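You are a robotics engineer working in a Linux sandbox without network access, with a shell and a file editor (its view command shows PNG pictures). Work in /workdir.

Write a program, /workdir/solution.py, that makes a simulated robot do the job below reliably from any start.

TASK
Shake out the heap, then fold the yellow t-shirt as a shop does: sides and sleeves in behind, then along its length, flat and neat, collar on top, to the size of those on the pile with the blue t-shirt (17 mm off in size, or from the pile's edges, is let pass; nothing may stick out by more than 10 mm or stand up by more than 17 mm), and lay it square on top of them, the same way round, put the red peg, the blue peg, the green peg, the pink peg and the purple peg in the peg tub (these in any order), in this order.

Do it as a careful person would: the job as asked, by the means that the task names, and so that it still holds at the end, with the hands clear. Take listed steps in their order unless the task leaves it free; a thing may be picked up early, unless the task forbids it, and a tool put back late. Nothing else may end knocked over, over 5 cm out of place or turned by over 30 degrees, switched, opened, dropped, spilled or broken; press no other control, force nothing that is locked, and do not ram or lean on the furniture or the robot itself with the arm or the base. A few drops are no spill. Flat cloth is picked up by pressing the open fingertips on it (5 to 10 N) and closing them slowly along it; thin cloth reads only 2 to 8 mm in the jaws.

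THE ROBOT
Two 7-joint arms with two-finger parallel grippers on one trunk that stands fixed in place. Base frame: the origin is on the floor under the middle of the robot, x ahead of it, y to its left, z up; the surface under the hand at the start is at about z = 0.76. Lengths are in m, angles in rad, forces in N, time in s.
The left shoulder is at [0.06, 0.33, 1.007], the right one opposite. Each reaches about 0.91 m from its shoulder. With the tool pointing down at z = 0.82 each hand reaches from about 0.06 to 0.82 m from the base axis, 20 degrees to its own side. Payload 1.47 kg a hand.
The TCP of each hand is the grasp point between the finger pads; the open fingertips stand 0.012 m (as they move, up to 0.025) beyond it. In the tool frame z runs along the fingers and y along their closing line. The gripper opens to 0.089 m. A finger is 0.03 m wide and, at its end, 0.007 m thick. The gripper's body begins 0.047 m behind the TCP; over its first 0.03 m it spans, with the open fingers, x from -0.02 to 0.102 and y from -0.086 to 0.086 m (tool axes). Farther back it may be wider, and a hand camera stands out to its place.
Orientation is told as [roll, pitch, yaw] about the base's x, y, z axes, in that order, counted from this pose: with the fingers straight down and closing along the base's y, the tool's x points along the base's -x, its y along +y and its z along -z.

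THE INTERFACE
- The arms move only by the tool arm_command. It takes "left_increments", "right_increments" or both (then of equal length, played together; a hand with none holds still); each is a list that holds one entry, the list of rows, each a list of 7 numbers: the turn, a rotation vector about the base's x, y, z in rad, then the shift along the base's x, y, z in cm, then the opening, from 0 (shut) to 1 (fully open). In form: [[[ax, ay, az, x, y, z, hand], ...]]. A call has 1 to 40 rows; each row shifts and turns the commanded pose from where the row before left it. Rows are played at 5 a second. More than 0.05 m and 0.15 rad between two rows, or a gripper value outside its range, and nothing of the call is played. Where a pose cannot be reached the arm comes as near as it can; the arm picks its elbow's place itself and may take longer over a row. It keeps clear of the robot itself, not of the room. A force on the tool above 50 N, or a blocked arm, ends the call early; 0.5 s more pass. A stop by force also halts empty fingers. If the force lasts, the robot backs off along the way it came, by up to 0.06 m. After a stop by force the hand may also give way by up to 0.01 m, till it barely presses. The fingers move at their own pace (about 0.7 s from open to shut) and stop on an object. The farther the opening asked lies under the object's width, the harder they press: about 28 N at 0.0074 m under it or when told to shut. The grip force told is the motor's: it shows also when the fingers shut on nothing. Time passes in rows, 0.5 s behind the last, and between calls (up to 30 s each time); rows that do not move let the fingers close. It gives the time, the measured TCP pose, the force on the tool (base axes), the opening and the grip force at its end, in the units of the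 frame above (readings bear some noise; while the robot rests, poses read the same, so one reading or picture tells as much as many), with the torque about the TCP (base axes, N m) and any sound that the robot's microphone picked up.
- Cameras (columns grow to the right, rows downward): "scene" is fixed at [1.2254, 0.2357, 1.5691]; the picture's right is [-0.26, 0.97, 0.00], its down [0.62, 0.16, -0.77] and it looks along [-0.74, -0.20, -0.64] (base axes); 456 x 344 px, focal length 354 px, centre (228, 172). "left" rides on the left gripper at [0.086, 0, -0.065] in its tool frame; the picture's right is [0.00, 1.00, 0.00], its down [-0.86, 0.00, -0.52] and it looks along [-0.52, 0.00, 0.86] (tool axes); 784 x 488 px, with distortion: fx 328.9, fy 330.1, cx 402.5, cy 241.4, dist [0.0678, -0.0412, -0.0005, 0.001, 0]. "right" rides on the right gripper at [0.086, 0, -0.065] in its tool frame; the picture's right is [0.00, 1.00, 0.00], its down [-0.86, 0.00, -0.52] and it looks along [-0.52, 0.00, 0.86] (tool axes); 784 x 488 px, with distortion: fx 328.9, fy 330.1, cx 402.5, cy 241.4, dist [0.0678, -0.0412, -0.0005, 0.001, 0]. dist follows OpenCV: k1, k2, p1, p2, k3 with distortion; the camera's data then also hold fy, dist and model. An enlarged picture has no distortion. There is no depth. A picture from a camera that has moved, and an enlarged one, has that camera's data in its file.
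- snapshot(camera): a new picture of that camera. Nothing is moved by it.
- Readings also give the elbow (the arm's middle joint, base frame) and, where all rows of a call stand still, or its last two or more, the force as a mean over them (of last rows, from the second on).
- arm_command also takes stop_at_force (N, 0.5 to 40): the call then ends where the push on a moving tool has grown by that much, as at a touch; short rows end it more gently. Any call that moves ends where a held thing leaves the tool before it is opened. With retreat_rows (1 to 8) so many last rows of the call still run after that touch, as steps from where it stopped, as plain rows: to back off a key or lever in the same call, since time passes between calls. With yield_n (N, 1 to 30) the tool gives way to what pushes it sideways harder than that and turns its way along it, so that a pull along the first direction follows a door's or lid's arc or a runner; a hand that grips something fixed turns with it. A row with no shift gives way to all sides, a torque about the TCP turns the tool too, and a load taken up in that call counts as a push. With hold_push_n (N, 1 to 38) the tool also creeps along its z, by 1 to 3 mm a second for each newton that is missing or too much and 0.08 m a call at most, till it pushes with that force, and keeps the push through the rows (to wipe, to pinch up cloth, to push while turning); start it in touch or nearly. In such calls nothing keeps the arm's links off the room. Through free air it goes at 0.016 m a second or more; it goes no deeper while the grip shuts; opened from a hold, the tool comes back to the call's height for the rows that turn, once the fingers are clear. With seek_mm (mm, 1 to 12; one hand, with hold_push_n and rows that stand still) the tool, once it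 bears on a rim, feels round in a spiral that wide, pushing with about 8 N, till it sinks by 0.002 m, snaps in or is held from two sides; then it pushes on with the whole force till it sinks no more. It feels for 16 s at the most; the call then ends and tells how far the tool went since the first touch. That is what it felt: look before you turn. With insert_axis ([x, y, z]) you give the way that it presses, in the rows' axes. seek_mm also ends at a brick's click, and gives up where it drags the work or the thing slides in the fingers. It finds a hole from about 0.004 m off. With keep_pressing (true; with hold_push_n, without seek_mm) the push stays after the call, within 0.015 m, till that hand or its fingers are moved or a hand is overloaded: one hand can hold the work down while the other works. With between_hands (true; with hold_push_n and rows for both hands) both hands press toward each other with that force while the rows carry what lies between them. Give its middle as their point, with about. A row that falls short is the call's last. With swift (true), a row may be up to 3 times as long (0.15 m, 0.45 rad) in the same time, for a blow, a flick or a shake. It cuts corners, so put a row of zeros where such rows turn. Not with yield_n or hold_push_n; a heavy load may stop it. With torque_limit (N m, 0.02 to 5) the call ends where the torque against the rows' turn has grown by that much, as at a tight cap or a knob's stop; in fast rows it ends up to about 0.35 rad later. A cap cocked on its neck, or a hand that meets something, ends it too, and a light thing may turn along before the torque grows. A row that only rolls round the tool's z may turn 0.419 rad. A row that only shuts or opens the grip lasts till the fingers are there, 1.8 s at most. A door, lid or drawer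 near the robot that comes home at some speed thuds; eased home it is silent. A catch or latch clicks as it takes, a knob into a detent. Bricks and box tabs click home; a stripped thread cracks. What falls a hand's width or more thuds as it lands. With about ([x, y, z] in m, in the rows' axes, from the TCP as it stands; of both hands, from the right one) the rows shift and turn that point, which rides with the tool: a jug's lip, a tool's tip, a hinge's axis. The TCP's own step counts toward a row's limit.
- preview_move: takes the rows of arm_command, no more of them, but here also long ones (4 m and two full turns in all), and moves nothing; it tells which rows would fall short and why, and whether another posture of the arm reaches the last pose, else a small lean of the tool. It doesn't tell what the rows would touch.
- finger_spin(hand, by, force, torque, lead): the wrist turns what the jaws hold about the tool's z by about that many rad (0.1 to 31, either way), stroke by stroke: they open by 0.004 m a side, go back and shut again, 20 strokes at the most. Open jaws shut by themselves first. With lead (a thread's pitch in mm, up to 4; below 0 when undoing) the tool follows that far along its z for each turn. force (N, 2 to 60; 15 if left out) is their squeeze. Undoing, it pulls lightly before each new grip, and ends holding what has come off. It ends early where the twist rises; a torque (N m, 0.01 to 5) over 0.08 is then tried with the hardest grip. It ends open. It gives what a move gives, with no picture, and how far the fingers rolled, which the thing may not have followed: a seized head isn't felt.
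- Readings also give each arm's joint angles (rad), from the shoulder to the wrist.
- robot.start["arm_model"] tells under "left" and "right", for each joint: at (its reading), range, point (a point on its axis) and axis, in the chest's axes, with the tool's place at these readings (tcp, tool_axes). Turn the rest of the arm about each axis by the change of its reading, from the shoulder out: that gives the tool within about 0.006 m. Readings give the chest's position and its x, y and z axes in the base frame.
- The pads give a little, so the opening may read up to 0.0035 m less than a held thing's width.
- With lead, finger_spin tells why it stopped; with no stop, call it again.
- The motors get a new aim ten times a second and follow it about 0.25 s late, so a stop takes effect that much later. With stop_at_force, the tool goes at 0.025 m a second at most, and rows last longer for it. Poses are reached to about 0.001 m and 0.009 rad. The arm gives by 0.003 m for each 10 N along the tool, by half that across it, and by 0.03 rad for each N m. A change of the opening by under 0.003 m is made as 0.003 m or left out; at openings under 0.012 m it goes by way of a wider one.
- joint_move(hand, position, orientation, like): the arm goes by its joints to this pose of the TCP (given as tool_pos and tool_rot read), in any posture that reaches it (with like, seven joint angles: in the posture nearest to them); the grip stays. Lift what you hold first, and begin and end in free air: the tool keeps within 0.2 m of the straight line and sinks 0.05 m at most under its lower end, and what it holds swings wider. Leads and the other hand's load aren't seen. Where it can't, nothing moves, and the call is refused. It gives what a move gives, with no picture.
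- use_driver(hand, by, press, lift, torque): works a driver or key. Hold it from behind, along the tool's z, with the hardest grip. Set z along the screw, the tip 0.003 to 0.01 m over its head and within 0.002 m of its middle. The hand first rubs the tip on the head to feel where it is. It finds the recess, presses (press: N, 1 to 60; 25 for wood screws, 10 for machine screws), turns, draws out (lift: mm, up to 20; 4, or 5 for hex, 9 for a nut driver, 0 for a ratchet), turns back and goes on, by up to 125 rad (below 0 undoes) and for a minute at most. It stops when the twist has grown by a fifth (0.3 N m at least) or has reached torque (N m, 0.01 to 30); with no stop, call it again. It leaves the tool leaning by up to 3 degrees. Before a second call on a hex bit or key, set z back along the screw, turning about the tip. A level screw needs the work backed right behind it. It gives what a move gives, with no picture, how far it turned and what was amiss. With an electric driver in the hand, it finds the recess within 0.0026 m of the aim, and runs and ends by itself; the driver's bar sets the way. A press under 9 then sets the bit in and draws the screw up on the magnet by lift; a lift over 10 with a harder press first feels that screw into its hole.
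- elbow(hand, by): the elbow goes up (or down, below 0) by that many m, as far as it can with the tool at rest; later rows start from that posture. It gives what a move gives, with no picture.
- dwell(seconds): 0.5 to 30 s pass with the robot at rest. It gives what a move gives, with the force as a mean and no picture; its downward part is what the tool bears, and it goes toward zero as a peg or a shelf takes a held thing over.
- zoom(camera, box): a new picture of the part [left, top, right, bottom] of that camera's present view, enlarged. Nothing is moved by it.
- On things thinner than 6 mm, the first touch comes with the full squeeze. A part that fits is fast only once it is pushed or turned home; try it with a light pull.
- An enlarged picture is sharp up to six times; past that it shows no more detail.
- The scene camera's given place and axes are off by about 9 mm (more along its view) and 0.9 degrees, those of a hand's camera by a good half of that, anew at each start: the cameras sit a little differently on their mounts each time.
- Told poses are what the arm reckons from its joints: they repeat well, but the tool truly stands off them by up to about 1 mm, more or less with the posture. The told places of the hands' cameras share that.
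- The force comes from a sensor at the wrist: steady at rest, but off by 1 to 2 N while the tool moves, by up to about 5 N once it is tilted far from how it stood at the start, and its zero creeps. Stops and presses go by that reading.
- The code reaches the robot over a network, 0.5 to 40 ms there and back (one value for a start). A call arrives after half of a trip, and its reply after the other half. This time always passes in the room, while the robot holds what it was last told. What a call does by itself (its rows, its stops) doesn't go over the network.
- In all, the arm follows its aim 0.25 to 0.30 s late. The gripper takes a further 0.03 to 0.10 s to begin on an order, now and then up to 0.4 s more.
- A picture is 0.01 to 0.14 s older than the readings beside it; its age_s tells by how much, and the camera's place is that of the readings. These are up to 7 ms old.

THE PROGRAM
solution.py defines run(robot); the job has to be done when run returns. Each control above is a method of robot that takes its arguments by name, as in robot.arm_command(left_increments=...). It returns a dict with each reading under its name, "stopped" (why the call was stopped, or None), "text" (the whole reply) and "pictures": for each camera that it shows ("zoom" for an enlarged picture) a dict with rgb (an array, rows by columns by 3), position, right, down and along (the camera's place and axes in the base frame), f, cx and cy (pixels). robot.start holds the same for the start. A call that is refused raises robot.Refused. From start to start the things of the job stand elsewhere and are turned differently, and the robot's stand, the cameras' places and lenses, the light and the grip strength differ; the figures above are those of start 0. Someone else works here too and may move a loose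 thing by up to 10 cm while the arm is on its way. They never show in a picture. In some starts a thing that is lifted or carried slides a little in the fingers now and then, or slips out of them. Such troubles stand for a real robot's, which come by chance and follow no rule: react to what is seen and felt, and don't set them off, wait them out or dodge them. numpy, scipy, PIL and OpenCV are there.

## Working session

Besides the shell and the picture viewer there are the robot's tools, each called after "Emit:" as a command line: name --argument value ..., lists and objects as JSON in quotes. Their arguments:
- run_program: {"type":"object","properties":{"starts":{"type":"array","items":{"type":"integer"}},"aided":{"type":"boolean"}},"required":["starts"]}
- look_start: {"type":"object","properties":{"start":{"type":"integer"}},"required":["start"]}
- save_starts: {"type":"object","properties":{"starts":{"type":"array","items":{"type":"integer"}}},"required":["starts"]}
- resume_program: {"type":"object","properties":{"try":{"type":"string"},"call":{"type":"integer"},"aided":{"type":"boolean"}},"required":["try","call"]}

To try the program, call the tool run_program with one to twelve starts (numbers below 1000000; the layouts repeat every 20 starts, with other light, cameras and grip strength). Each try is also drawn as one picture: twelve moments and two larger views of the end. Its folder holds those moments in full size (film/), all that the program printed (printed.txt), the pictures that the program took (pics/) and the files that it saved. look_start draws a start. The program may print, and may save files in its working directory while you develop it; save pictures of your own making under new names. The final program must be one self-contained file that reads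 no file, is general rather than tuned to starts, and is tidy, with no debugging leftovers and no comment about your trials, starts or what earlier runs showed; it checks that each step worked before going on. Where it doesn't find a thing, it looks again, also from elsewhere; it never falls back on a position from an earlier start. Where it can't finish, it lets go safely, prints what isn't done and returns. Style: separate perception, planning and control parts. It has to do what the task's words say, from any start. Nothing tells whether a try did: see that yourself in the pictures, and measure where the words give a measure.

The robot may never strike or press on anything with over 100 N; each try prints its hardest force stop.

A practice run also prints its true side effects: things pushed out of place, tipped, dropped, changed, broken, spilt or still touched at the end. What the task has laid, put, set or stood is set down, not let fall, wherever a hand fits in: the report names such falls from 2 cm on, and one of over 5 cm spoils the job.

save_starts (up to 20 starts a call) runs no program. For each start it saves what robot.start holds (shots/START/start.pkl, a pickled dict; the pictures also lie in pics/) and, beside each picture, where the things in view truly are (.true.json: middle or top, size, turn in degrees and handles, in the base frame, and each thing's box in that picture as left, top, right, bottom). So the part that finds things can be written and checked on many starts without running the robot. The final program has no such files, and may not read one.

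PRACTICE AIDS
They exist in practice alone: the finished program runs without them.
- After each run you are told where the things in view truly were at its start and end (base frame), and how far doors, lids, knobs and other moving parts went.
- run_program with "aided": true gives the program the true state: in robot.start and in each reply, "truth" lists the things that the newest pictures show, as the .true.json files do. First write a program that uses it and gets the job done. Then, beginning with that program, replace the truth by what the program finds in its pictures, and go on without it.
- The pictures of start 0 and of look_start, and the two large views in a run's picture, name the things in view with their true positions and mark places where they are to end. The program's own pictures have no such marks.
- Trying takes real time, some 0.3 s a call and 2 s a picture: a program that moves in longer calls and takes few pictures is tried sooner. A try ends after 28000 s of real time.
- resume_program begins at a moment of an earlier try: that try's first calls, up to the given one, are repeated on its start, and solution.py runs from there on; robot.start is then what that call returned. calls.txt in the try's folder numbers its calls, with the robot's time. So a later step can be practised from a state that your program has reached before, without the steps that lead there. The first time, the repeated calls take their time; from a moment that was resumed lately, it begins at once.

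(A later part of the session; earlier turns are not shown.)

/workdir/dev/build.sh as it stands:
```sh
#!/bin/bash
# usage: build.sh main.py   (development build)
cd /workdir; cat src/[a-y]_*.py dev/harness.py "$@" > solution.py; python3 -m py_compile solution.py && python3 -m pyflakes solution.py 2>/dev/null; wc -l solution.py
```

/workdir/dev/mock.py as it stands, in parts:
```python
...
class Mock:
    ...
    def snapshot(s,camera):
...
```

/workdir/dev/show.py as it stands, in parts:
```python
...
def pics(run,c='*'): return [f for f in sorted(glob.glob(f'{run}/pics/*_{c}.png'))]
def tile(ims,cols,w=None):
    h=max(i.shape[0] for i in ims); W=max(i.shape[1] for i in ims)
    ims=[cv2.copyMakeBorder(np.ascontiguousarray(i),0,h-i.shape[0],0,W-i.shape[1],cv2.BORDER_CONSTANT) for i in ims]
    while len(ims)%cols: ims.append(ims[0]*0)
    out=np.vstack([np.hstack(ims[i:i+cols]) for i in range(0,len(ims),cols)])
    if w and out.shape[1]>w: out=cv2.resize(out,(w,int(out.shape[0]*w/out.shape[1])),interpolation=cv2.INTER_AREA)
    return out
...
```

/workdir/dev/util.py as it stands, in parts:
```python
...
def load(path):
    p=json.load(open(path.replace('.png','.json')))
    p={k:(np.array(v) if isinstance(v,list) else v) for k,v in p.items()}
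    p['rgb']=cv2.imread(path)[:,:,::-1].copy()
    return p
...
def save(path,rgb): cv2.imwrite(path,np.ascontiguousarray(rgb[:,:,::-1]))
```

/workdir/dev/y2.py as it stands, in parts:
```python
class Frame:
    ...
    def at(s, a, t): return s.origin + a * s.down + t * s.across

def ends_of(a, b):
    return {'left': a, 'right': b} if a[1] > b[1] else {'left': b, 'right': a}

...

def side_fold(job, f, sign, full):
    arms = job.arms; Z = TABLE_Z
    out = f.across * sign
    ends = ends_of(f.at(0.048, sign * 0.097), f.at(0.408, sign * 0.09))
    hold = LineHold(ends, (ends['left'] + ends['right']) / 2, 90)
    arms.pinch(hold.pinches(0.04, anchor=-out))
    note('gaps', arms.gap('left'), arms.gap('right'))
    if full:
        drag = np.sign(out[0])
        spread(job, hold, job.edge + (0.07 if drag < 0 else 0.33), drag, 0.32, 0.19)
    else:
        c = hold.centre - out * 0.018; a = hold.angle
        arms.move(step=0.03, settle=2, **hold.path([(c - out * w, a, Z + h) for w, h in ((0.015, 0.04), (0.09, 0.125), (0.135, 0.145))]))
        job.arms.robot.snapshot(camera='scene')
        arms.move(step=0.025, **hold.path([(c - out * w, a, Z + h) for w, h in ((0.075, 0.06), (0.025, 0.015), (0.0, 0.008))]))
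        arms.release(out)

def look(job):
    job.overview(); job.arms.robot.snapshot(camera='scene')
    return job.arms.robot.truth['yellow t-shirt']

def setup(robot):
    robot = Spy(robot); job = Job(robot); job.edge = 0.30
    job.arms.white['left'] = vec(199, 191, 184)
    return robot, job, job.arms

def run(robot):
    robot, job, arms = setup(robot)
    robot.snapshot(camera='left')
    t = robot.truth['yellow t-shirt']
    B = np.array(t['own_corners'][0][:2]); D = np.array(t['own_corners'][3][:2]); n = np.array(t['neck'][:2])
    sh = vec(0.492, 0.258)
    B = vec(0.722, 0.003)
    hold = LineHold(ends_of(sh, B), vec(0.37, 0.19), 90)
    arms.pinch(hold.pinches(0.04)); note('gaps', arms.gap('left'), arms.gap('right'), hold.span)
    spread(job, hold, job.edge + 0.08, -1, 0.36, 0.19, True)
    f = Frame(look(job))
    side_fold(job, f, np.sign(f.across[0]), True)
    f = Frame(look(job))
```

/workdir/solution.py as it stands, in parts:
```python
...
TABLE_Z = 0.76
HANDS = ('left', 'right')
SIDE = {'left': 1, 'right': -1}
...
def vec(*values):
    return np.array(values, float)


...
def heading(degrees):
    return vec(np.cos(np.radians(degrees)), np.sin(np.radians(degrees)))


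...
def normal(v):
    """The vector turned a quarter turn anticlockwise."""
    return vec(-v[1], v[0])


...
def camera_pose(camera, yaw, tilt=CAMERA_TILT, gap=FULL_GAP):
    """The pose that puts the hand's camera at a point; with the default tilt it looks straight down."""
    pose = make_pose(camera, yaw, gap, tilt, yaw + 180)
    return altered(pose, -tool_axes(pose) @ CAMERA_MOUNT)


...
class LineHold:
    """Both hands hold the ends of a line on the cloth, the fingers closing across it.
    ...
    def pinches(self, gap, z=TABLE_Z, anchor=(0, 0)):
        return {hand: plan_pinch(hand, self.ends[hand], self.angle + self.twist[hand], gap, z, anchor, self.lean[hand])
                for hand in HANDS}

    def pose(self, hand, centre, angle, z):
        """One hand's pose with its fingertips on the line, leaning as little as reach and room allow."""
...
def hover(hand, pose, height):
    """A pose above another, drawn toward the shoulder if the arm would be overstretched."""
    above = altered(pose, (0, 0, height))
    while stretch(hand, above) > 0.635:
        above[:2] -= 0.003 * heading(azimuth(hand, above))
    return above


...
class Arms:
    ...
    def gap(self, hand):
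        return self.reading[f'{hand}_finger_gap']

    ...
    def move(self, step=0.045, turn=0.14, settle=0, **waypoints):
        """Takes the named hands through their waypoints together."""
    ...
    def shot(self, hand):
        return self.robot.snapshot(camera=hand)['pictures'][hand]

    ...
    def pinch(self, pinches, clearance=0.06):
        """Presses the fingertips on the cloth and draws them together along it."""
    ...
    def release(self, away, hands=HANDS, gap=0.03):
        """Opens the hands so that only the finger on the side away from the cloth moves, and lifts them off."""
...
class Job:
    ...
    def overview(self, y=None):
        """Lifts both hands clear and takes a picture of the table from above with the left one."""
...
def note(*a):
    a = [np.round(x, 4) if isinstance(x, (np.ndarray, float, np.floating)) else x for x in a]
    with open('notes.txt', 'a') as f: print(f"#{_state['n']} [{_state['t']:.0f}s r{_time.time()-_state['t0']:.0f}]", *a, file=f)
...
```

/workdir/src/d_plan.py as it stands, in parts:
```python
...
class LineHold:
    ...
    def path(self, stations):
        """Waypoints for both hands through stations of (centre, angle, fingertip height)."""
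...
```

```bash
cd /workdir && cat > dev/vv.py <<'E'
import sys; sys.path.insert(0,'/workdir')
from dev.show import *
def overviews(r,cam='left'): return [f for f in pics(r,cam) if load(f)['along'][2]<-0.97 and load(f)['position'][2]>1.05]
def crop(f,box=(130,60,456,344),k=2.0):
    im=load(f)['rgb'][box[1]:box[3],box[0]:box[2]]; return lab(cv2.resize(im,None,fx=k,fy=k,interpolation=cv2.INTER_CUBIC),os.path.basename(f)[:-4])
E
grep -v "   \. " runs/015_start100/notes.txt | cut -c1-330; python3 -c "
from dev.vv import *
r='/workdir/runs/015_start100'
ims=[top(f,(0.27,0.82,-0.12,0.52,0.001)) for f in overviews(r)[1:]]+[crop(f,k=1.93) for f in pics(r,'scene')]
save('/tmp/a.png',tile(ims,3,1900))"
```

```text
#1 [0s r408]    T left {'centre': [0.635, 0.229, 0.767], 'corners': [[0.539, 0.402, 0.764], [0.44, 0.093, 0.762], [0.726, -0.017, 0.767], [0.728, 0.471, 0.776]], 'top_z': 0.788, 'own_corners': [[0.707, -0.024, 0.772], [0.603, 0.174, 0.761], [0.718, 0.463, 0.768], [0.439, 0.104, 0.762]], 'lies_open': 0.65, 'neck': [0.517, 0.35, 0
#3 [82s r524] gaps 0.0037 0.0037 0.3434
#5 [86s r579]    ! right hand out of reach, approached as far as the arm can: row 1 (row 1: the arm is stretched; short by 0.029 m and 0.0 rad)
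#7 [89s r628]    T scene {'centre': [0.733, 0.229, 1.031], 'corners': [[0.708, 0.022, 0.914], [0.741, 0.02, 1.151], [0.739, 0.435, 1.036], [0.739, 0.435, 1.036]], 'top_z': 1.167, 'own_corners': [[0.728, 0.027, 1.148], [0.719, 0.023, 0.913], [0.724, 0.348, 0.838], [0.712, 0.324, 1.014]], 'lies_open': 0.17, 'neck': [0.738, 0.41, 1
#11 [100s r691]    T left {'centre': [0.495, 0.232, 0.766], 'corners': [[0.348, 0.019, 0.763], [0.633, 0.032, 0.763], [0.695, 0.373, 0.767], [0.388, 0.418, 0.772]], 'top_z': 0.788, 'own_corners': [[0.348, 0.019, 0.763], [0.633, 0.032, 0.763], [0.69, 0.367, 0.767], [0.493, 0.315, 0.761]], 'lies_open': 0.73, 'neck': [0.44, 0.418, 
#12 [100s r692]    T scene {'centre': [0.495, 0.232, 0.766], 'corners': [[0.348, 0.019, 0.763], [0.633, 0.032, 0.763], [0.695, 0.373, 0.767], [0.388, 0.418, 0.772]], 'top_z': 0.788, 'own_corners': [[0.348, 0.019, 0.763], [0.633, 0.032, 0.763], [0.69, 0.367, 0.767], [0.493, 0.315, 0.761]], 'lies_open': 0.73, 'neck': [0.44, 0.418,
#14 [107s r729] gaps 0.0043 0.0047
#16 [111s r755]    T scene {'centre': [0.311, 0.202, 0.986], 'corners': [[0.294, -0.018, 0.868], [0.325, -0.02, 1.074], [0.301, 0.403, 0.982], [0.296, 0.408, 0.975]], 'top_z': 1.122, 'own_corners': [[0.297, -0.017, 0.858], [0.32, -0.02, 1.064], [0.324, 0.317, 0.973], [0.321, 0.317, 0.781]], 'lies_open': 0.13, 'neck': [0.304, 0.3
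#20 [123s r793]    T left {'centre': [0.519, 0.205, 0.765], 'corners': [[0.306, 0.322, 0.765], [0.389, -0.021, 0.773], [0.644, -0.016, 0.773], [0.643, 0.382, 0.783]], 'top_z': 0.784, 'own_corners': [[0.389, -0.021, 0.773], [0.595, -0.019, 0.762], [0.519, 0.309, 0.769], [0.306, 0.322, 0.765]], 'lies_open': 0.77, 'neck': [0.555, 0
#21 [123s r795]    T scene {'centre': [0.519, 0.205, 0.765], 'corners': [[0.306, 0.322, 0.765], [0.389, -0.021, 0.773], [0.644, -0.016, 0.773], [0.643, 0.382, 0.783]], 'top_z': 0.784, 'own_corners': [[0.389, -0.021, 0.773], [0.595, -0.019, 0.762], [0.519, 0.309, 0.769], [0.306, 0.322, 0.765]], 'lies_open': 0.77, 'neck': [0.555, 
```

View /tmp/a.png

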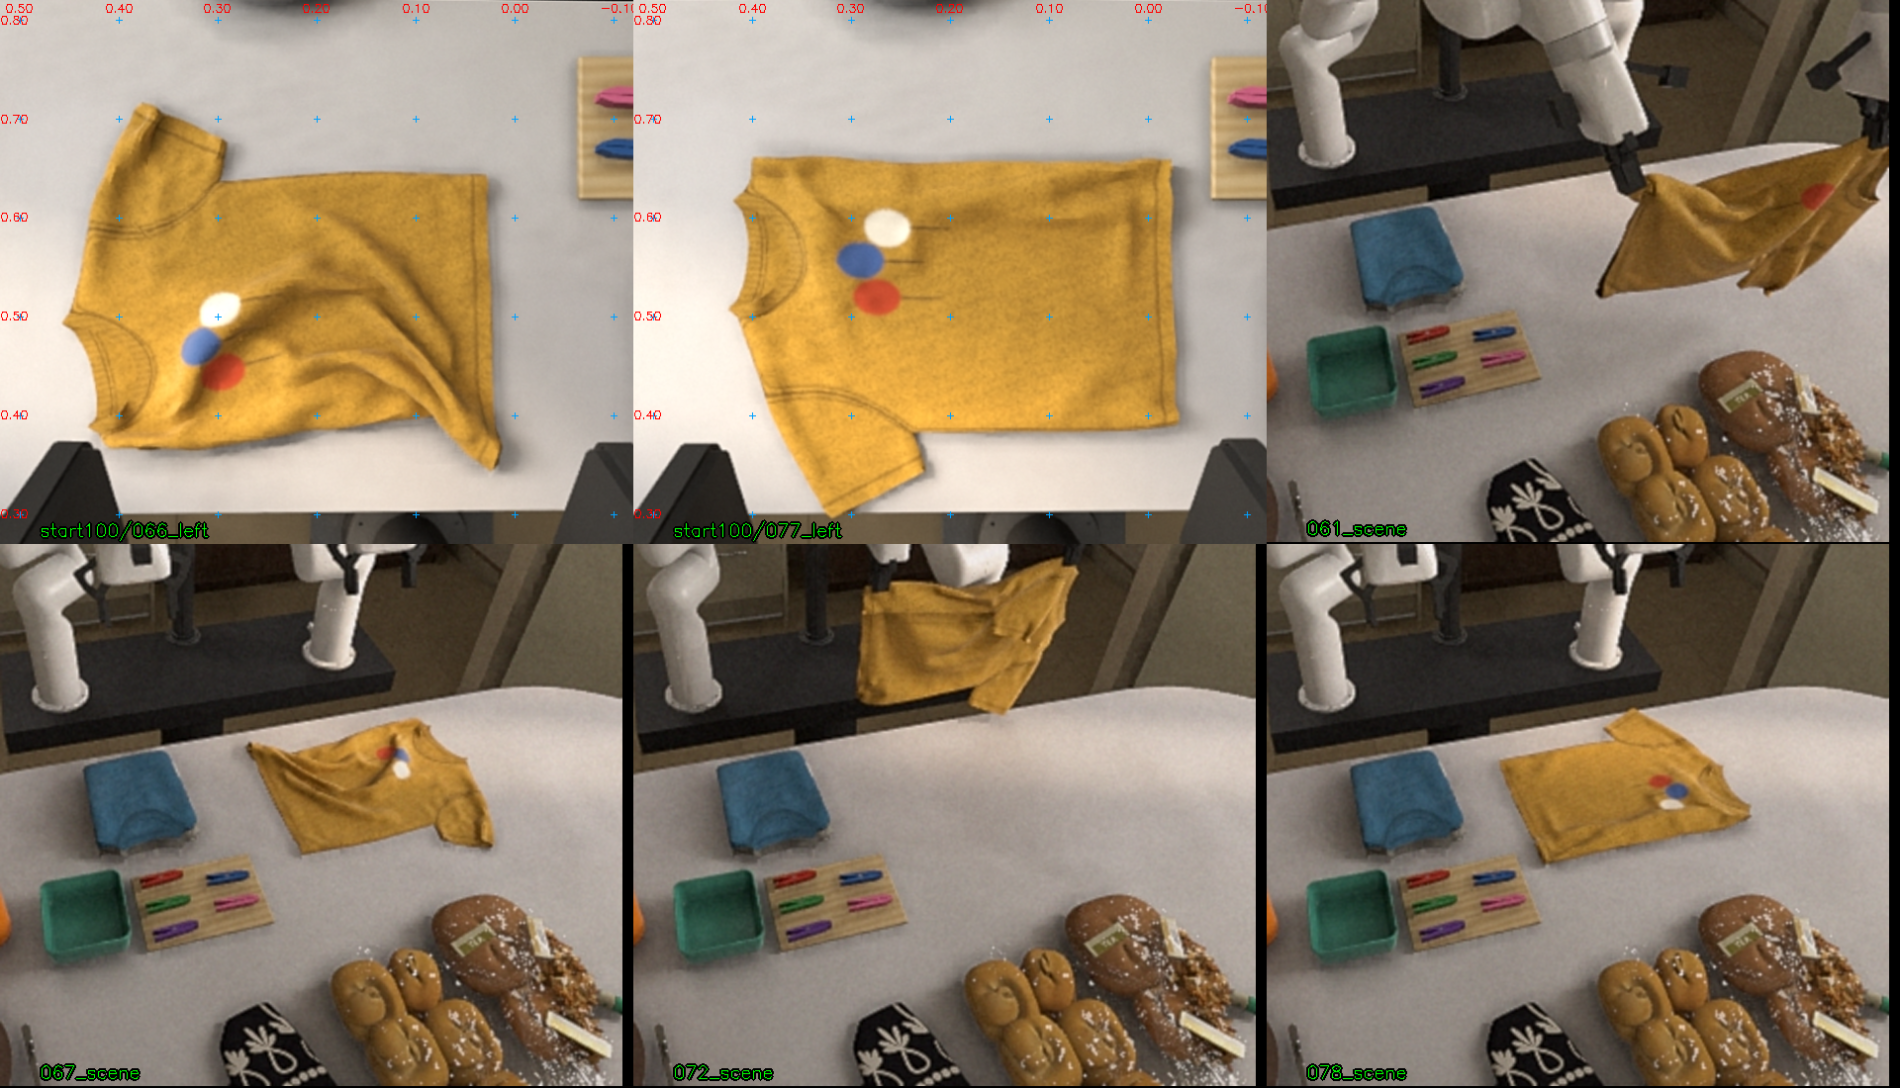

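```bash
cd /workdir && python3 - <<'E'
s=open('dev/y2.py').read()
s=s[:s.index('def run(robot)')]
s=s.replace("""def side_fold(job, f, sign, full):
    arms = job.arms; Z = TABLE_Z
    out = f.across * sign
    ends = ends_of(f.at(0.048, sign * 0.097), f.at(0.408, sign * 0.09))
""","""def side_fold(job, ends, out, full):
    arms = job.arms; Z = TABLE_Z
""")
s+='''
def length_fold(job, centre, up, pile, pile_angle, top_z, half=0.072, inset=0.02):
    arms = job.arms; Z = TABLE_Z
    ends = {'left': centre + half * normal(up), 'right': centre - half * normal(up)}
    near = min(HANDS, key=lambda h: ends[h][0])
    ahead = heading(pile_angle); end = pile - (0.1145 - inset) * ahead; A = pile_angle + 90
    hold = LineHold(ends, end, A, {h: 25 * (h == near) for h in HANDS})
    hold.twist = {h: round((180 * SIDE[h] - hold.angle) / 180) * 180 for h in HANDS}
    arms.pinch(hold.pinches(0.05)); note('gaps', arms.gap('left'), arms.gap('right'))
    top = end + 0.215 * ahead
    arms.move(step=0.03, settle=3, **hold.path([(centre, hold.angle, Z + 0.05), (centre, hold.angle, Z + 0.28), (top, A, top_z + 0.24)]))
    arms.robot.snapshot(camera='scene'); arms.robot.zoom(camera='scene', box=[90, 60, 270, 220])
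    arms.move(step=0.025, **hold.path([(top, A, top_z + 0.205), (end + 0.07 * ahead, A, top_z + 0.06), (end + 0.02 * ahead, A, top_z + 0.022), (end, A, top_z + 0.016)]))
    arms.release(-ahead)

def close_look(job, c, z):
    arms = job.arms
    arms.move(left=camera_pose(vec(0.45, 0.3, 1.26), 180), right=[hover('right', arms.pose['right'], 0.1), camera_pose(vec(*c, z + 0.3), -180)][1], settle=1)
    arms.shot('right'); arms.robot.zoom(camera='scene', box=[100, 140, 210, 230])

def run(robot):
    robot, job, arms = setup(robot)
    side_fold(job, ends_of(vec(0.454, 0.362), vec(0.462, 0.0)), vec(-1, 0), False)
    look(job)
    length_fold(job, vec(0.551, 0.173), vec(0, 1), vec(0.455, -0.226), 1, 0.802)
    close_look(job, vec(0.455, -0.226), 0.82)
'''
open('dev/y2.py','w').write(s)
E
dev/build.sh dev/y2.py; cat > /tmp/m2.py <<'E'
import sys; sys.path.insert(0,'/workdir/dev'); sys.path.insert(0,'/workdir')
from mock import *
import solution as S
os.chdir('/tmp')
m=Mock(0,verbose=True); m.zoom=lambda **k: m.out()
robot,job,arms=S.setup(m)
for up in (1,-1):
    job.overview()
    S.length_fold(job,S.vec(0.551,0.173),S.vec(0,up),S.vec(0.455,-0.226),1,0.802)
    S.close_look(job,S.vec(0.455,-0.226),0.82)
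E
python3 /tmp/m2.py
```

```text
765 solution.py
#1 6.3 l [0.43 0.19 1.16] [ 0.1 -0.7  0.3  2.3 -0.   1.   0.3] r [ 0.43 -0.2   1.16] [ 0.4 -0.7  0.1  2.3 -0.2  1.   0.5]
#3 NEAR (np.float64(-0.011341396293305842), 'cam', 'wrist', 10) {'left': array([0.4701684, 0.1729999, 0.7924329]), 'right': array([0.6179449, 0.1730002, 0.7914208])}
#3 9.6 l [0.47  0.173 0.792] [-0.1  0.2  0.4  2.5 -1.4  0.2  1.6] r [0.618 0.173 0.791] [ 0.7  1.1  0.2  0.8 -0.4  1.   0.9]
#4 NEAR (np.float64(-0.006603337635331788), 'cam', 'wrist', 0) {'left': array([0.4701684, 0.1729999, 0.7934326]), 'right': array([0.6179449, 0.1730002, 0.7924205])}
#4 12.9 l [0.47  0.173 0.793] [ 0.1  0.1  0.2  2.5 -1.3  0.1  1.6] r [0.618 0.173 0.792] [ 0.7  1.1  0.1  0.8 -0.3  1.   0.9]
#5 NEAR (np.float64(-0.0034166541115210614), 'cam', 'wrist', 9) {'left': array([ 0.5740407, -0.1413438,  1.0646573]), 'right': array([ 0.5767379, -0.2958863,  1.0669998])}
#5 19.8 l [ 0.574 -0.141  1.065] [ 0.6  0.6  0.   1.   0.3  1.2 -1. ] r [ 0.577 -0.296  1.067] [ 0.2  0.1 -0.2  1.6  0.   1.4  1.6]
#8 NEAR (np.float64(0.029502751392929724), 'cam', 'body', 0) {'left': array([ 0.3590734, -0.1450969,  0.8406576]), 'right': array([ 0.361771 , -0.2996388,  0.8429999])}
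#8 23.5 l [ 0.359 -0.145  0.841] [ 0.8  0.3  0.1  2.2  0.6  0.4 -1.1] r [ 0.362 -0.3    0.843] [ 0.1 -0.4 -0.1  2.8 -0.   0.7  1.7]
#9 NEAR (np.float64(0.02959235372248263), 'cam', 'body', 3) {'left': array([ 0.3461328, -0.1199618,  0.8950361]), 'right': array([ 0.3492729, -0.2998569,  0.9029999])}
#9 25.4 l [ 0.346 -0.12   0.895] [ 0.9  0.1  0.1  2.3  0.5  0.5 -1. ] r [ 0.349 -0.3    0.903] [ 0.1 -0.6 -0.   2.7 -0.   1.   1.7]
#10 29.5 l [0.41 0.3  1.16] [ 0.2 -0.8 -0.1  2.4 -0.1  1.1  0.2] r [ 0.415 -0.226  1.02 ] [ 0.4 -0.8 -0.1  2.7 -0.4  0.7  0.6]
#13 31.2 l [0.43 0.19 1.16] [ 0.2 -0.7  0.2  2.3 -0.1  1.   0.4] r [ 0.43 -0.2   1.16] [ 0.5 -0.7 -0.   2.3 -0.3  1.1  0.5]
#15 NEAR (np.float64(0.01696075335145105), 'body', 'cam', 9) {'left': array([0.6230004, 0.1729997, 0.7888974]), 'right': array([0.4701685, 0.1730001, 0.7924328])}
#15 34.3 l [0.623 0.173 0.789] [ 0.2  0.6  0.   1.7 -0.   0.8  0.3] r [0.47  0.173 0.792] [ 0.8  0.7  0.2  1.7 -0.8  0.7  1.5]
#16 NEAR (np.float64(0.027599312299894777), 'wrist', 'cam', 13) {'left': array([0.6230004, 0.1729997, 0.7898971]), 'right': array([0.4701685, 0.1730001, 0.7934325])}
#16 37.6 l [0.623 0.173 0.79 ] [ 0.2  0.6  0.   1.7 -0.   0.8  0.3] r [0.47  0.173 0.793] [ 0.9  0.7  0.1  1.7 -0.7  0.7  1.5]
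#17 NEAR (np.float64(-0.008016029515381586), 'fore', 'wrist', 9) {'left': array([ 0.5691971, -0.1471959,  1.066031 ]), 'right': array([ 0.5769226, -0.3064499,  1.0646569])}
#17 44.9 l [ 0.569 -0.147  1.066] [ 0.8  0.6 -0.1  1.   0.   1.3  2.3] r [ 0.577 -0.306  1.065] [ 0.2  0.2 -0.4  1.6  0.5  1.5 -1.8]
#20 NEAR (np.float64(0.02949431606960013), 'body', 'cam', 8) {'left': array([ 0.3592579, -0.1556605,  0.8429996]), 'right': array([ 0.3619553, -0.3102026,  0.8406576])}
#20 48.6 l [ 0.359 -0.156  0.843] [ 1.   0.5  0.   1.8 -0.   0.9  2.6] r [ 0.362 -0.31   0.841] [-0.  -0.3 -0.2  2.7  0.5  0.8 -2.2]
#21 NEAR (np.float64(0.029428190772213626), 'body', 'cam', 1) {'left': array([ 0.3467598, -0.1558786,  0.9029996]), 'right': array([ 0.3498997, -0.335774 ,  0.8950361])}
#21 50.5 l [ 0.347 -0.156  0.903] [ 1.   0.4  0.   1.7 -0.   1.   2.6] r [ 0.35  -0.336  0.895] [-0.1 -0.4 -0.2  2.7  0.4  1.  -2.1]
#22 54.6 l [0.41 0.3  1.16] [ 0.8 -0.9 -0.4  2.3 -0.6  1.2  0.6] r [ 0.415 -0.226  1.02 ] [-0.3 -0.9  0.6  2.7  0.5  0.8 -0.1]
```

```bash
cd /workdir && sed -i 's/{h: 25 \* (h == near)/{h: 30 * (h == near)/; s/half=0.072/half=0.074/' dev/y2.py && dev/build.sh dev/y2.py; python3 /tmp/m2.py | grep "IK\|NEAR" | cut -c1-80
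```

```text
765 solution.py
#3 NEAR (np.float64(-0.0043262955373001705), 'cam', 'wrist', 10) {'left': array(
#4 NEAR (np.float64(0.002325029434834161), 'cam', 'wrist', 13) {'left': array([0
#5 NEAR (np.float64(0.005360034705540639), 'cam', 'wrist', 9) {'left': array([ 0
#15 NEAR (np.float64(0.026289772553974897), 'wrist', 'cam', 9) {'left': array([0
#17 NEAR (np.float64(-0.0005341469008110569), 'fore', 'wrist', 9) {'left': array
```

Emit:
resume_program --try "015_start100" --call 61 --aided true

```text
start 100: the program ran to its end; ended at 175 s after 19 calls; force stops 0; side effects: none; picture: runs/016_start100/film.png
truly, at the start (base frame, m): yellow t-shirt middle [0.507, 0.421, 0.792], its own corners (two of the hem, then the upper outer ends) [[0.586, 0.425, 0.761], [0.514, 0.417, 0.761], [0.458, 0.519, 0.761], [0.562, 0.344, 0.761]], the middle of its top edge [0.423, 0.444, 0.765], 20% lying open; red peg middle [0.628, -0.219, 0.774], turned 93.0 degrees; peg tub top [0.677, -0.353, 0.764], turned -91.0 degrees; blue peg middle [0.653, -0.111, 0.774], turned 86.0 degrees; green peg middle [0.678, -0.219, 0.774], turned 92.0 degrees; pink peg middle [0.703, -0.111, 0.774], turned 88.0 degrees; purple peg middle [0.728, -0.219, 0.774], turned 94.0 degrees; lid middle [0.65, -0.505, 0.997], turned 90.0 degrees; lid middle [0.68, -0.635, 0.985], turned 90.0 degrees; orange flask middle [0.65, -0.505, 0.884], turned 90.0 degrees; drinking bottle middle [0.68, -0.635, 0.876], turned 90.0 degrees
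truly, at the end (base frame, m): yellow t-shirt middle [0.443, -0.217, 0.815], its own corners (two of the hem, then the upper outer ends) [[0.494, -0.113, 0.772], [0.49, -0.287, 0.811], [0.49, -0.219, 0.809], [0.522, -0.213, 0.803]], the middle of its top edge [0.566, -0.215, 0.801], 32% lying open; red peg middle [0.628, -0.219, 0.774], turned 93.0 degrees; peg tub top [0.677, -0.353, 0.764], turned -91.0 degrees; blue peg middle [0.653, -0.111, 0.774], turned 86.0 degrees; green peg middle [0.678, -0.219, 0.774], turned 92.0 degrees; pink peg middle [0.703, -0.111, 0.774], turned 88.0 degrees; purple peg middle [0.728, -0.219, 0.774], turned 94.0 degrees; folded blue t-shirt middle [0.45, -0.226, 0.791], turned -88.0 degrees; folded white t-shirt middle [0.46, -0.222, 0.77], turned -91.0 degrees; lid middle [0.65, -0.505, 0.997], turned 90.0 degrees; little wooden board middle [0.678, -0.165, 0.764], turned 0.0 degrees; peg tub middle [0.677, -0.353, 0.785], turned -91.0 degrees; orange flask middle [0.65, -0.505, 0.884], turned 90.0 degrees
```

```bash
cd /workdir; cat runs/016_start100/notes.txt | cut -c1-380; python3 -c "
from dev.vv import *
r='/workdir/runs/016_start100'
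ims=[top(f,(0.27,0.82,-0.12,0.52,0.001)) for f in overviews(r)[1:]]+[crop(f,(60,40,386,324),k=1.93) for f in pics(r,'scene')[1:]]+[raw(f,640) for f in pics(r,'zoom')]+[top(f,(0.30,0.62,-0.41,-0.04,0.00058),z=0.815) for f in pics(r,'right')[-1:]]
save('/tmp/a.png',tile(ims,3,1900))"
```

```text
#1 [127s r362]    . arm l [455 362 791] g40.0 F[0.4, 0.1, 0.7] q[-0.6  0.1  0.5  2.5 -0.1  0.5  1.6] r [462   0 790] g40.0 F[0.0, 0.1, 0.1] q[ 0.9  0.4 -0.3  2.   0.2  0.7 -1. ]
#2 [130s r379]    . arm l [473 362 787] g4.0 F[-0.8, 0.0, 4.9] q[-0.6  0.2  0.5  2.5 -0.1  0.5  1.6] r [481   1 788] g4.7 F[-1.4, 0.3, 6.2] q[ 0.9  0.5 -0.2  2.   0.2  0.7 -1.1]
#2 [130s r379] gaps 0.004 0.0047
#3 [134s r403]    . arm l [606 361 928] g4.0 F[-0.2, -0.2, 0.2] q[-0.5  0.3  0.5  1.8 -0.2  1.1  1.7] r [614   0 926] g4.3 F[0.1, 0.4, -0.4] q[ 0.7  0.7 -0.3  1.2  0.2  1.3 -1.1]
#4 [134s r404]    T scene {'centre': [0.604, 0.205, 0.821], 'corners': [[0.513, 0.314, 0.769], [0.592, -0.022, 0.762], [0.649, -0.02, 0.762], [0.618, 0.412, 0.875]], 'top_z': 0.916, 'own_corners': [[0.602, -0.02, 0.842], [0.592, -0.022, 0.762], [0.518, 0.308, 0.77], [0.574, 0.321, 0.776]], 'lies_open': 0.24, 'neck': [0.606, 0.399, 0.822]}
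#5 [136s r428]    . arm l [472 362 794] g4.0 F[0.3, -0.2, 1.4] q[-0.5  0.1  0.4  2.5 -0.1  0.6  1.6] r [480   0 794] g4.3 F[0.6, 0.3, 1.3] q[ 0.9  0.5 -0.2  2.   0.2  0.7 -1. ]
#6 [138s r441]    . arm l [459 362 853] g30.1 F[-0.4, -0.1, 0.5] q[-0.5 -0.1  0.4  2.5  0.   0.7  1.5] r [467  -1 853] g30.1 F[0.1, 0.2, -0.1] q[ 0.9  0.3 -0.3  2.   0.1  0.8 -1. ]
#7 [142s r446]    . arm l [ 431  191 1159] g88.7 F[-0.4, 0.2, 0.1] q[-0.1 -0.7  0.4  2.3  0.1  1.   0.3] r [ 429 -200 1160] g88.7 F[0.3, 0.2, 0.1] q[ 0.7 -0.7 -0.2  2.2 -0.4  1.1  0.7]
#8 [142s r447]    T left {'centre': [0.551, 0.206, 0.768], 'corners': [[0.461, 0.388, 0.768], [0.469, -0.022, 0.763], [0.645, -0.019, 0.766], [0.643, 0.385, 0.778]], 'top_z': 0.789, 'own_corners': [[0.534, -0.018, 0.761], [0.59, -0.02, 0.761], [0.516, 0.308, 0.763], [0.572, 0.32, 0.765]], 'lies_open': 0.52, 'neck': [0.552, 0.399, 0.762]}
#9 [142s r448]    T scene {'centre': [0.551, 0.206, 0.768], 'corners': [[0.461, 0.388, 0.768], [0.469, -0.022, 0.763], [0.645, -0.019, 0.766], [0.643, 0.385, 0.778]], 'top_z': 0.789, 'own_corners': [[0.534, -0.018, 0.761], [0.59, -0.02, 0.761], [0.516, 0.308, 0.763], [0.572, 0.32, 0.765]], 'lies_open': 0.52, 'neck': [0.552, 0.399, 0.762]}
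#10 [147s r455]    . arm l [466 173 793] g49.9 F[-0.3, 0.2, 0.6] q[-1.6 -0.3  2.   2.7 -0.3 -0.2  0.8] r [619 172 791] g49.9 F[0.4, 0.5, 1.6] q[ 0.8  1.1 -0.   0.8 -0.2  1.   0.9]
#11 [156s r548]    . arm l [472 172 790] g6.5 F[-0.5, 1.1, 7.6] q[-1.6 -0.4  2.   2.7 -0.3 -0.2  0.8] r [622 174 792] g7.7 F[-0.5, 0.8, 7.3] q[ 0.8  1.2 -0.   0.8 -0.2  1.   0.9]
#11 [156s r548] gaps 0.0065 0.0077
#12 [163s r600]    . arm l [ 572 -137 1061] g4.7 F[-0.2, 0.7, 0.1] q[ 0.4  0.5  0.4  1.2  0.2  1.1 -1. ] r [ 576 -300 1060] g7.1 F[0.2, 0.6, -0.4] q[ 0.3  0.1 -0.3  1.6  0.   1.4  1.6]
#13 [163s r601]    T scene {'centre': [0.575, -0.218, 0.946], 'corners': [[0.543, -0.307, 0.891], [0.623, -0.306, 0.84], [0.646, -0.129, 0.858], [0.538, -0.116, 0.866]], 'top_z': 1.059, 'own_corners': [[0.557, -0.125, 0.855], [0.558, -0.269, 0.866], [0.551, -0.221, 0.884], [0.567, -0.218, 0.867]], 'lies_open': 0.12, 'neck': [0.596, -0.214, 0.825]}
#15 [168s r659]    . arm l [ 359 -142  839] g4.7 F[0.1, 0.4, 2.1] q[ 0.4  0.3  0.6  2.2  0.5  0.2 -1.1] r [ 362 -302  843] g7.1 F[0.9, 0.3, 1.1] q[ 0.3 -0.4 -0.2  2.8 -0.1  0.7  1.7]
#16 [171s r685]    . arm l [ 346 -112  891] g29.5 F[-0.3, 0.2, 0.4] q[ 0.3  0.1  0.7  2.3  0.6  0.4 -1.2] r [ 350 -303  903] g30.4 F[0.2, 0.0, -0.4] q[ 0.3 -0.6 -0.2  2.7 -0.1  1.   1.7]
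#17 [175s r691]    . arm l [ 410  301 1160] g88.7 F[-0.5, 0.5, 0.4] q[-0.4 -0.9  0.3  2.4  0.3  1.1 -0.2] r [ 414 -226 1020] g88.7 F[0.3, 0.3, 0.2] q[ 0.6 -0.8 -0.2  2.7 -0.5  0.8  0.7]
#18 [175s r694]    T right {'centre': [0.443, -0.217, 0.815], 'corners': [[0.339, -0.147, 0.815], [0.352, -0.317, 0.804], [0.563, -0.312, 0.813], [0.535, -0.1, 0.789]], 'top_z': 0.84, 'own_corners': [[0.494, -0.113, 0.772], [0.49, -0.287, 0.811], [0.49, -0.219, 0.809], [0.522, -0.213, 0.803]], 'lies_open': 0.32, 'neck': [0.566, -0.215, 0.801]}
```

View /tmp/a.png

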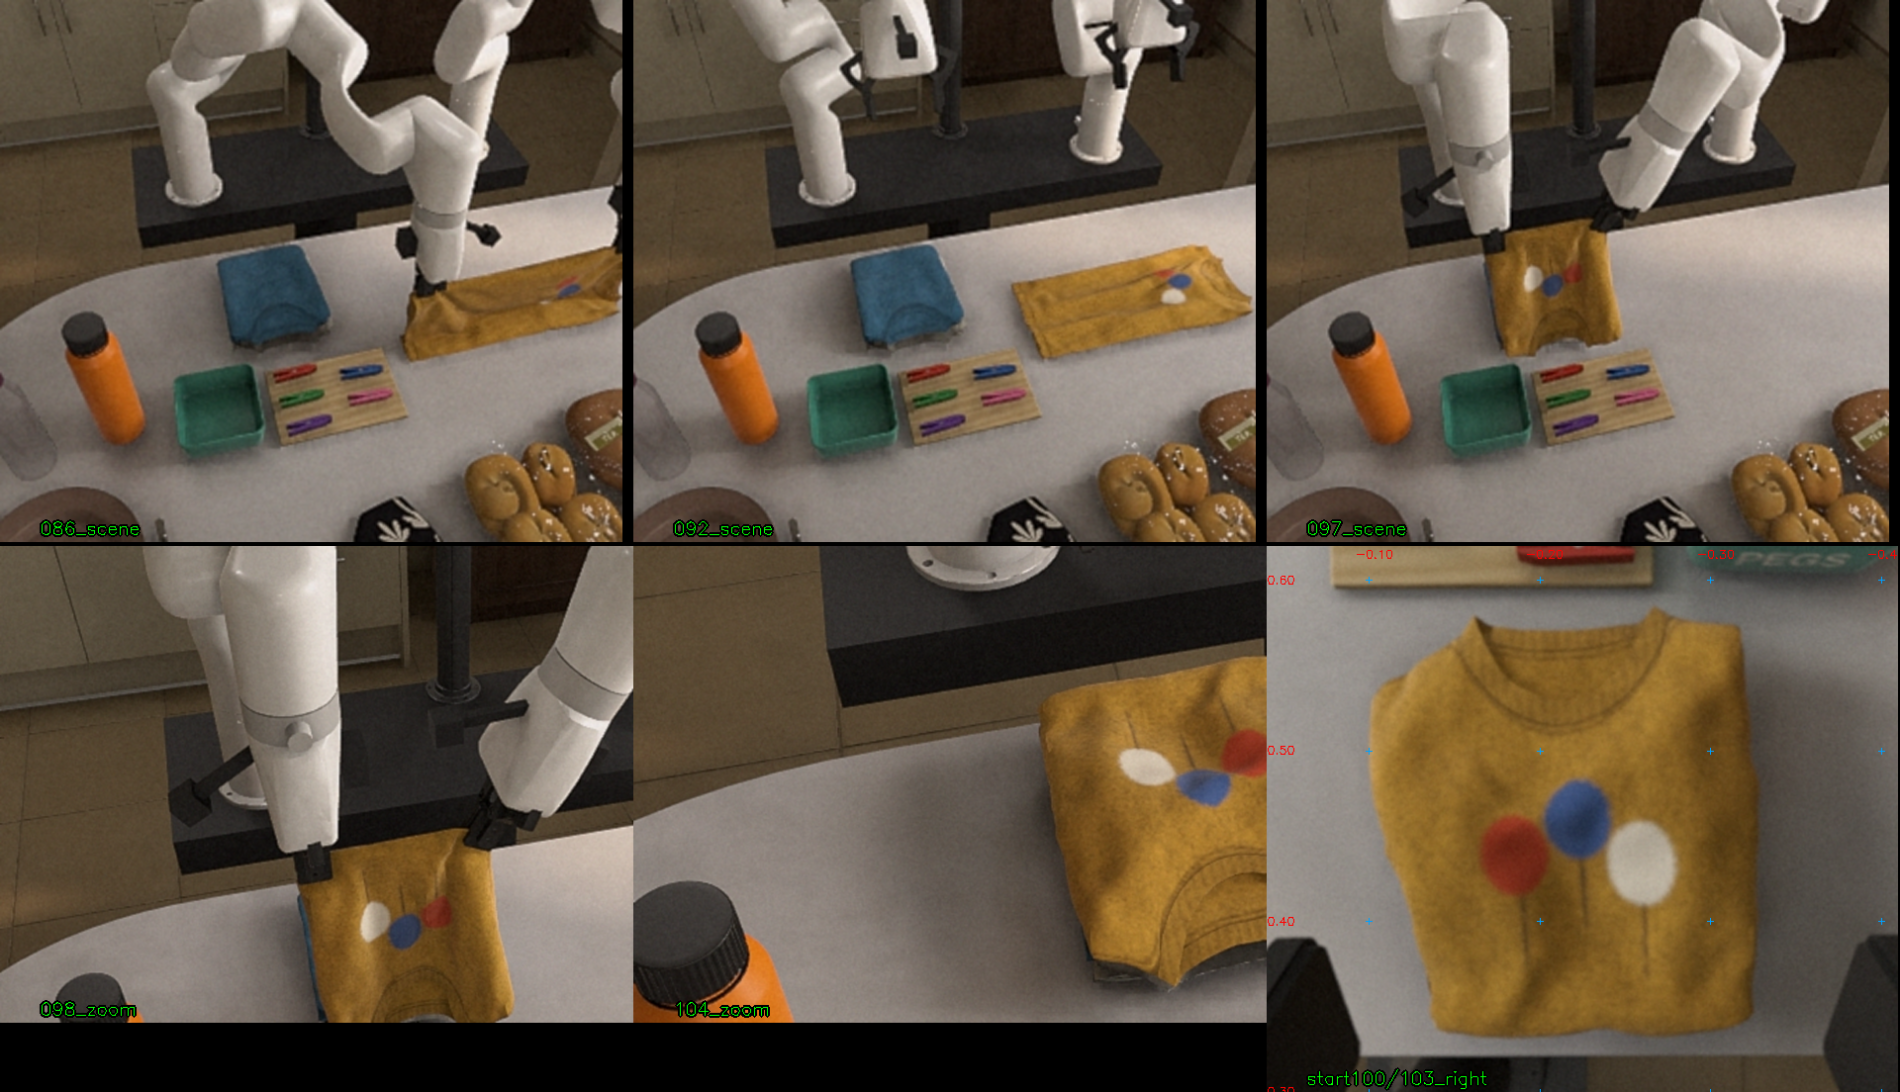

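```bash
cd /workdir; ls runs/016_start100/film; python3 -c "
from dev.vv import *
r='/workdir/runs/016_start100'
ims=[top(f,(0.40,0.72,-0.08,0.46,0.0006),z=0.77) for f in overviews(r)[-1:]]
fs=sorted(glob.glob(r+'/film/*.png'))
for f in fs[4:]:
    im=cv2.imread(f)[:,:,::-1]; print(im.shape); ims.append(lab(cv2.resize(im,(int(im.shape[1]*533/im.shape[0]),533)),os.path.basename(f)))
save('/tmp/a.png',tile(ims[:6],2,1900))"
```

```text
00_65s.png
01_72s.png
02_89s.png
03_95s.png
04_111s.png
05_118s.png
06_130s.png
07_134s.png
08_143s.png
09_156s.png
10_175s.png
11_175s.png
(400, 640, 3)
(400, 640, 3)
(400, 640, 3)
(400, 640, 3)
(400, 640, 3)
(400, 640, 3)
(400, 640, 3)
(400, 640, 3)
```

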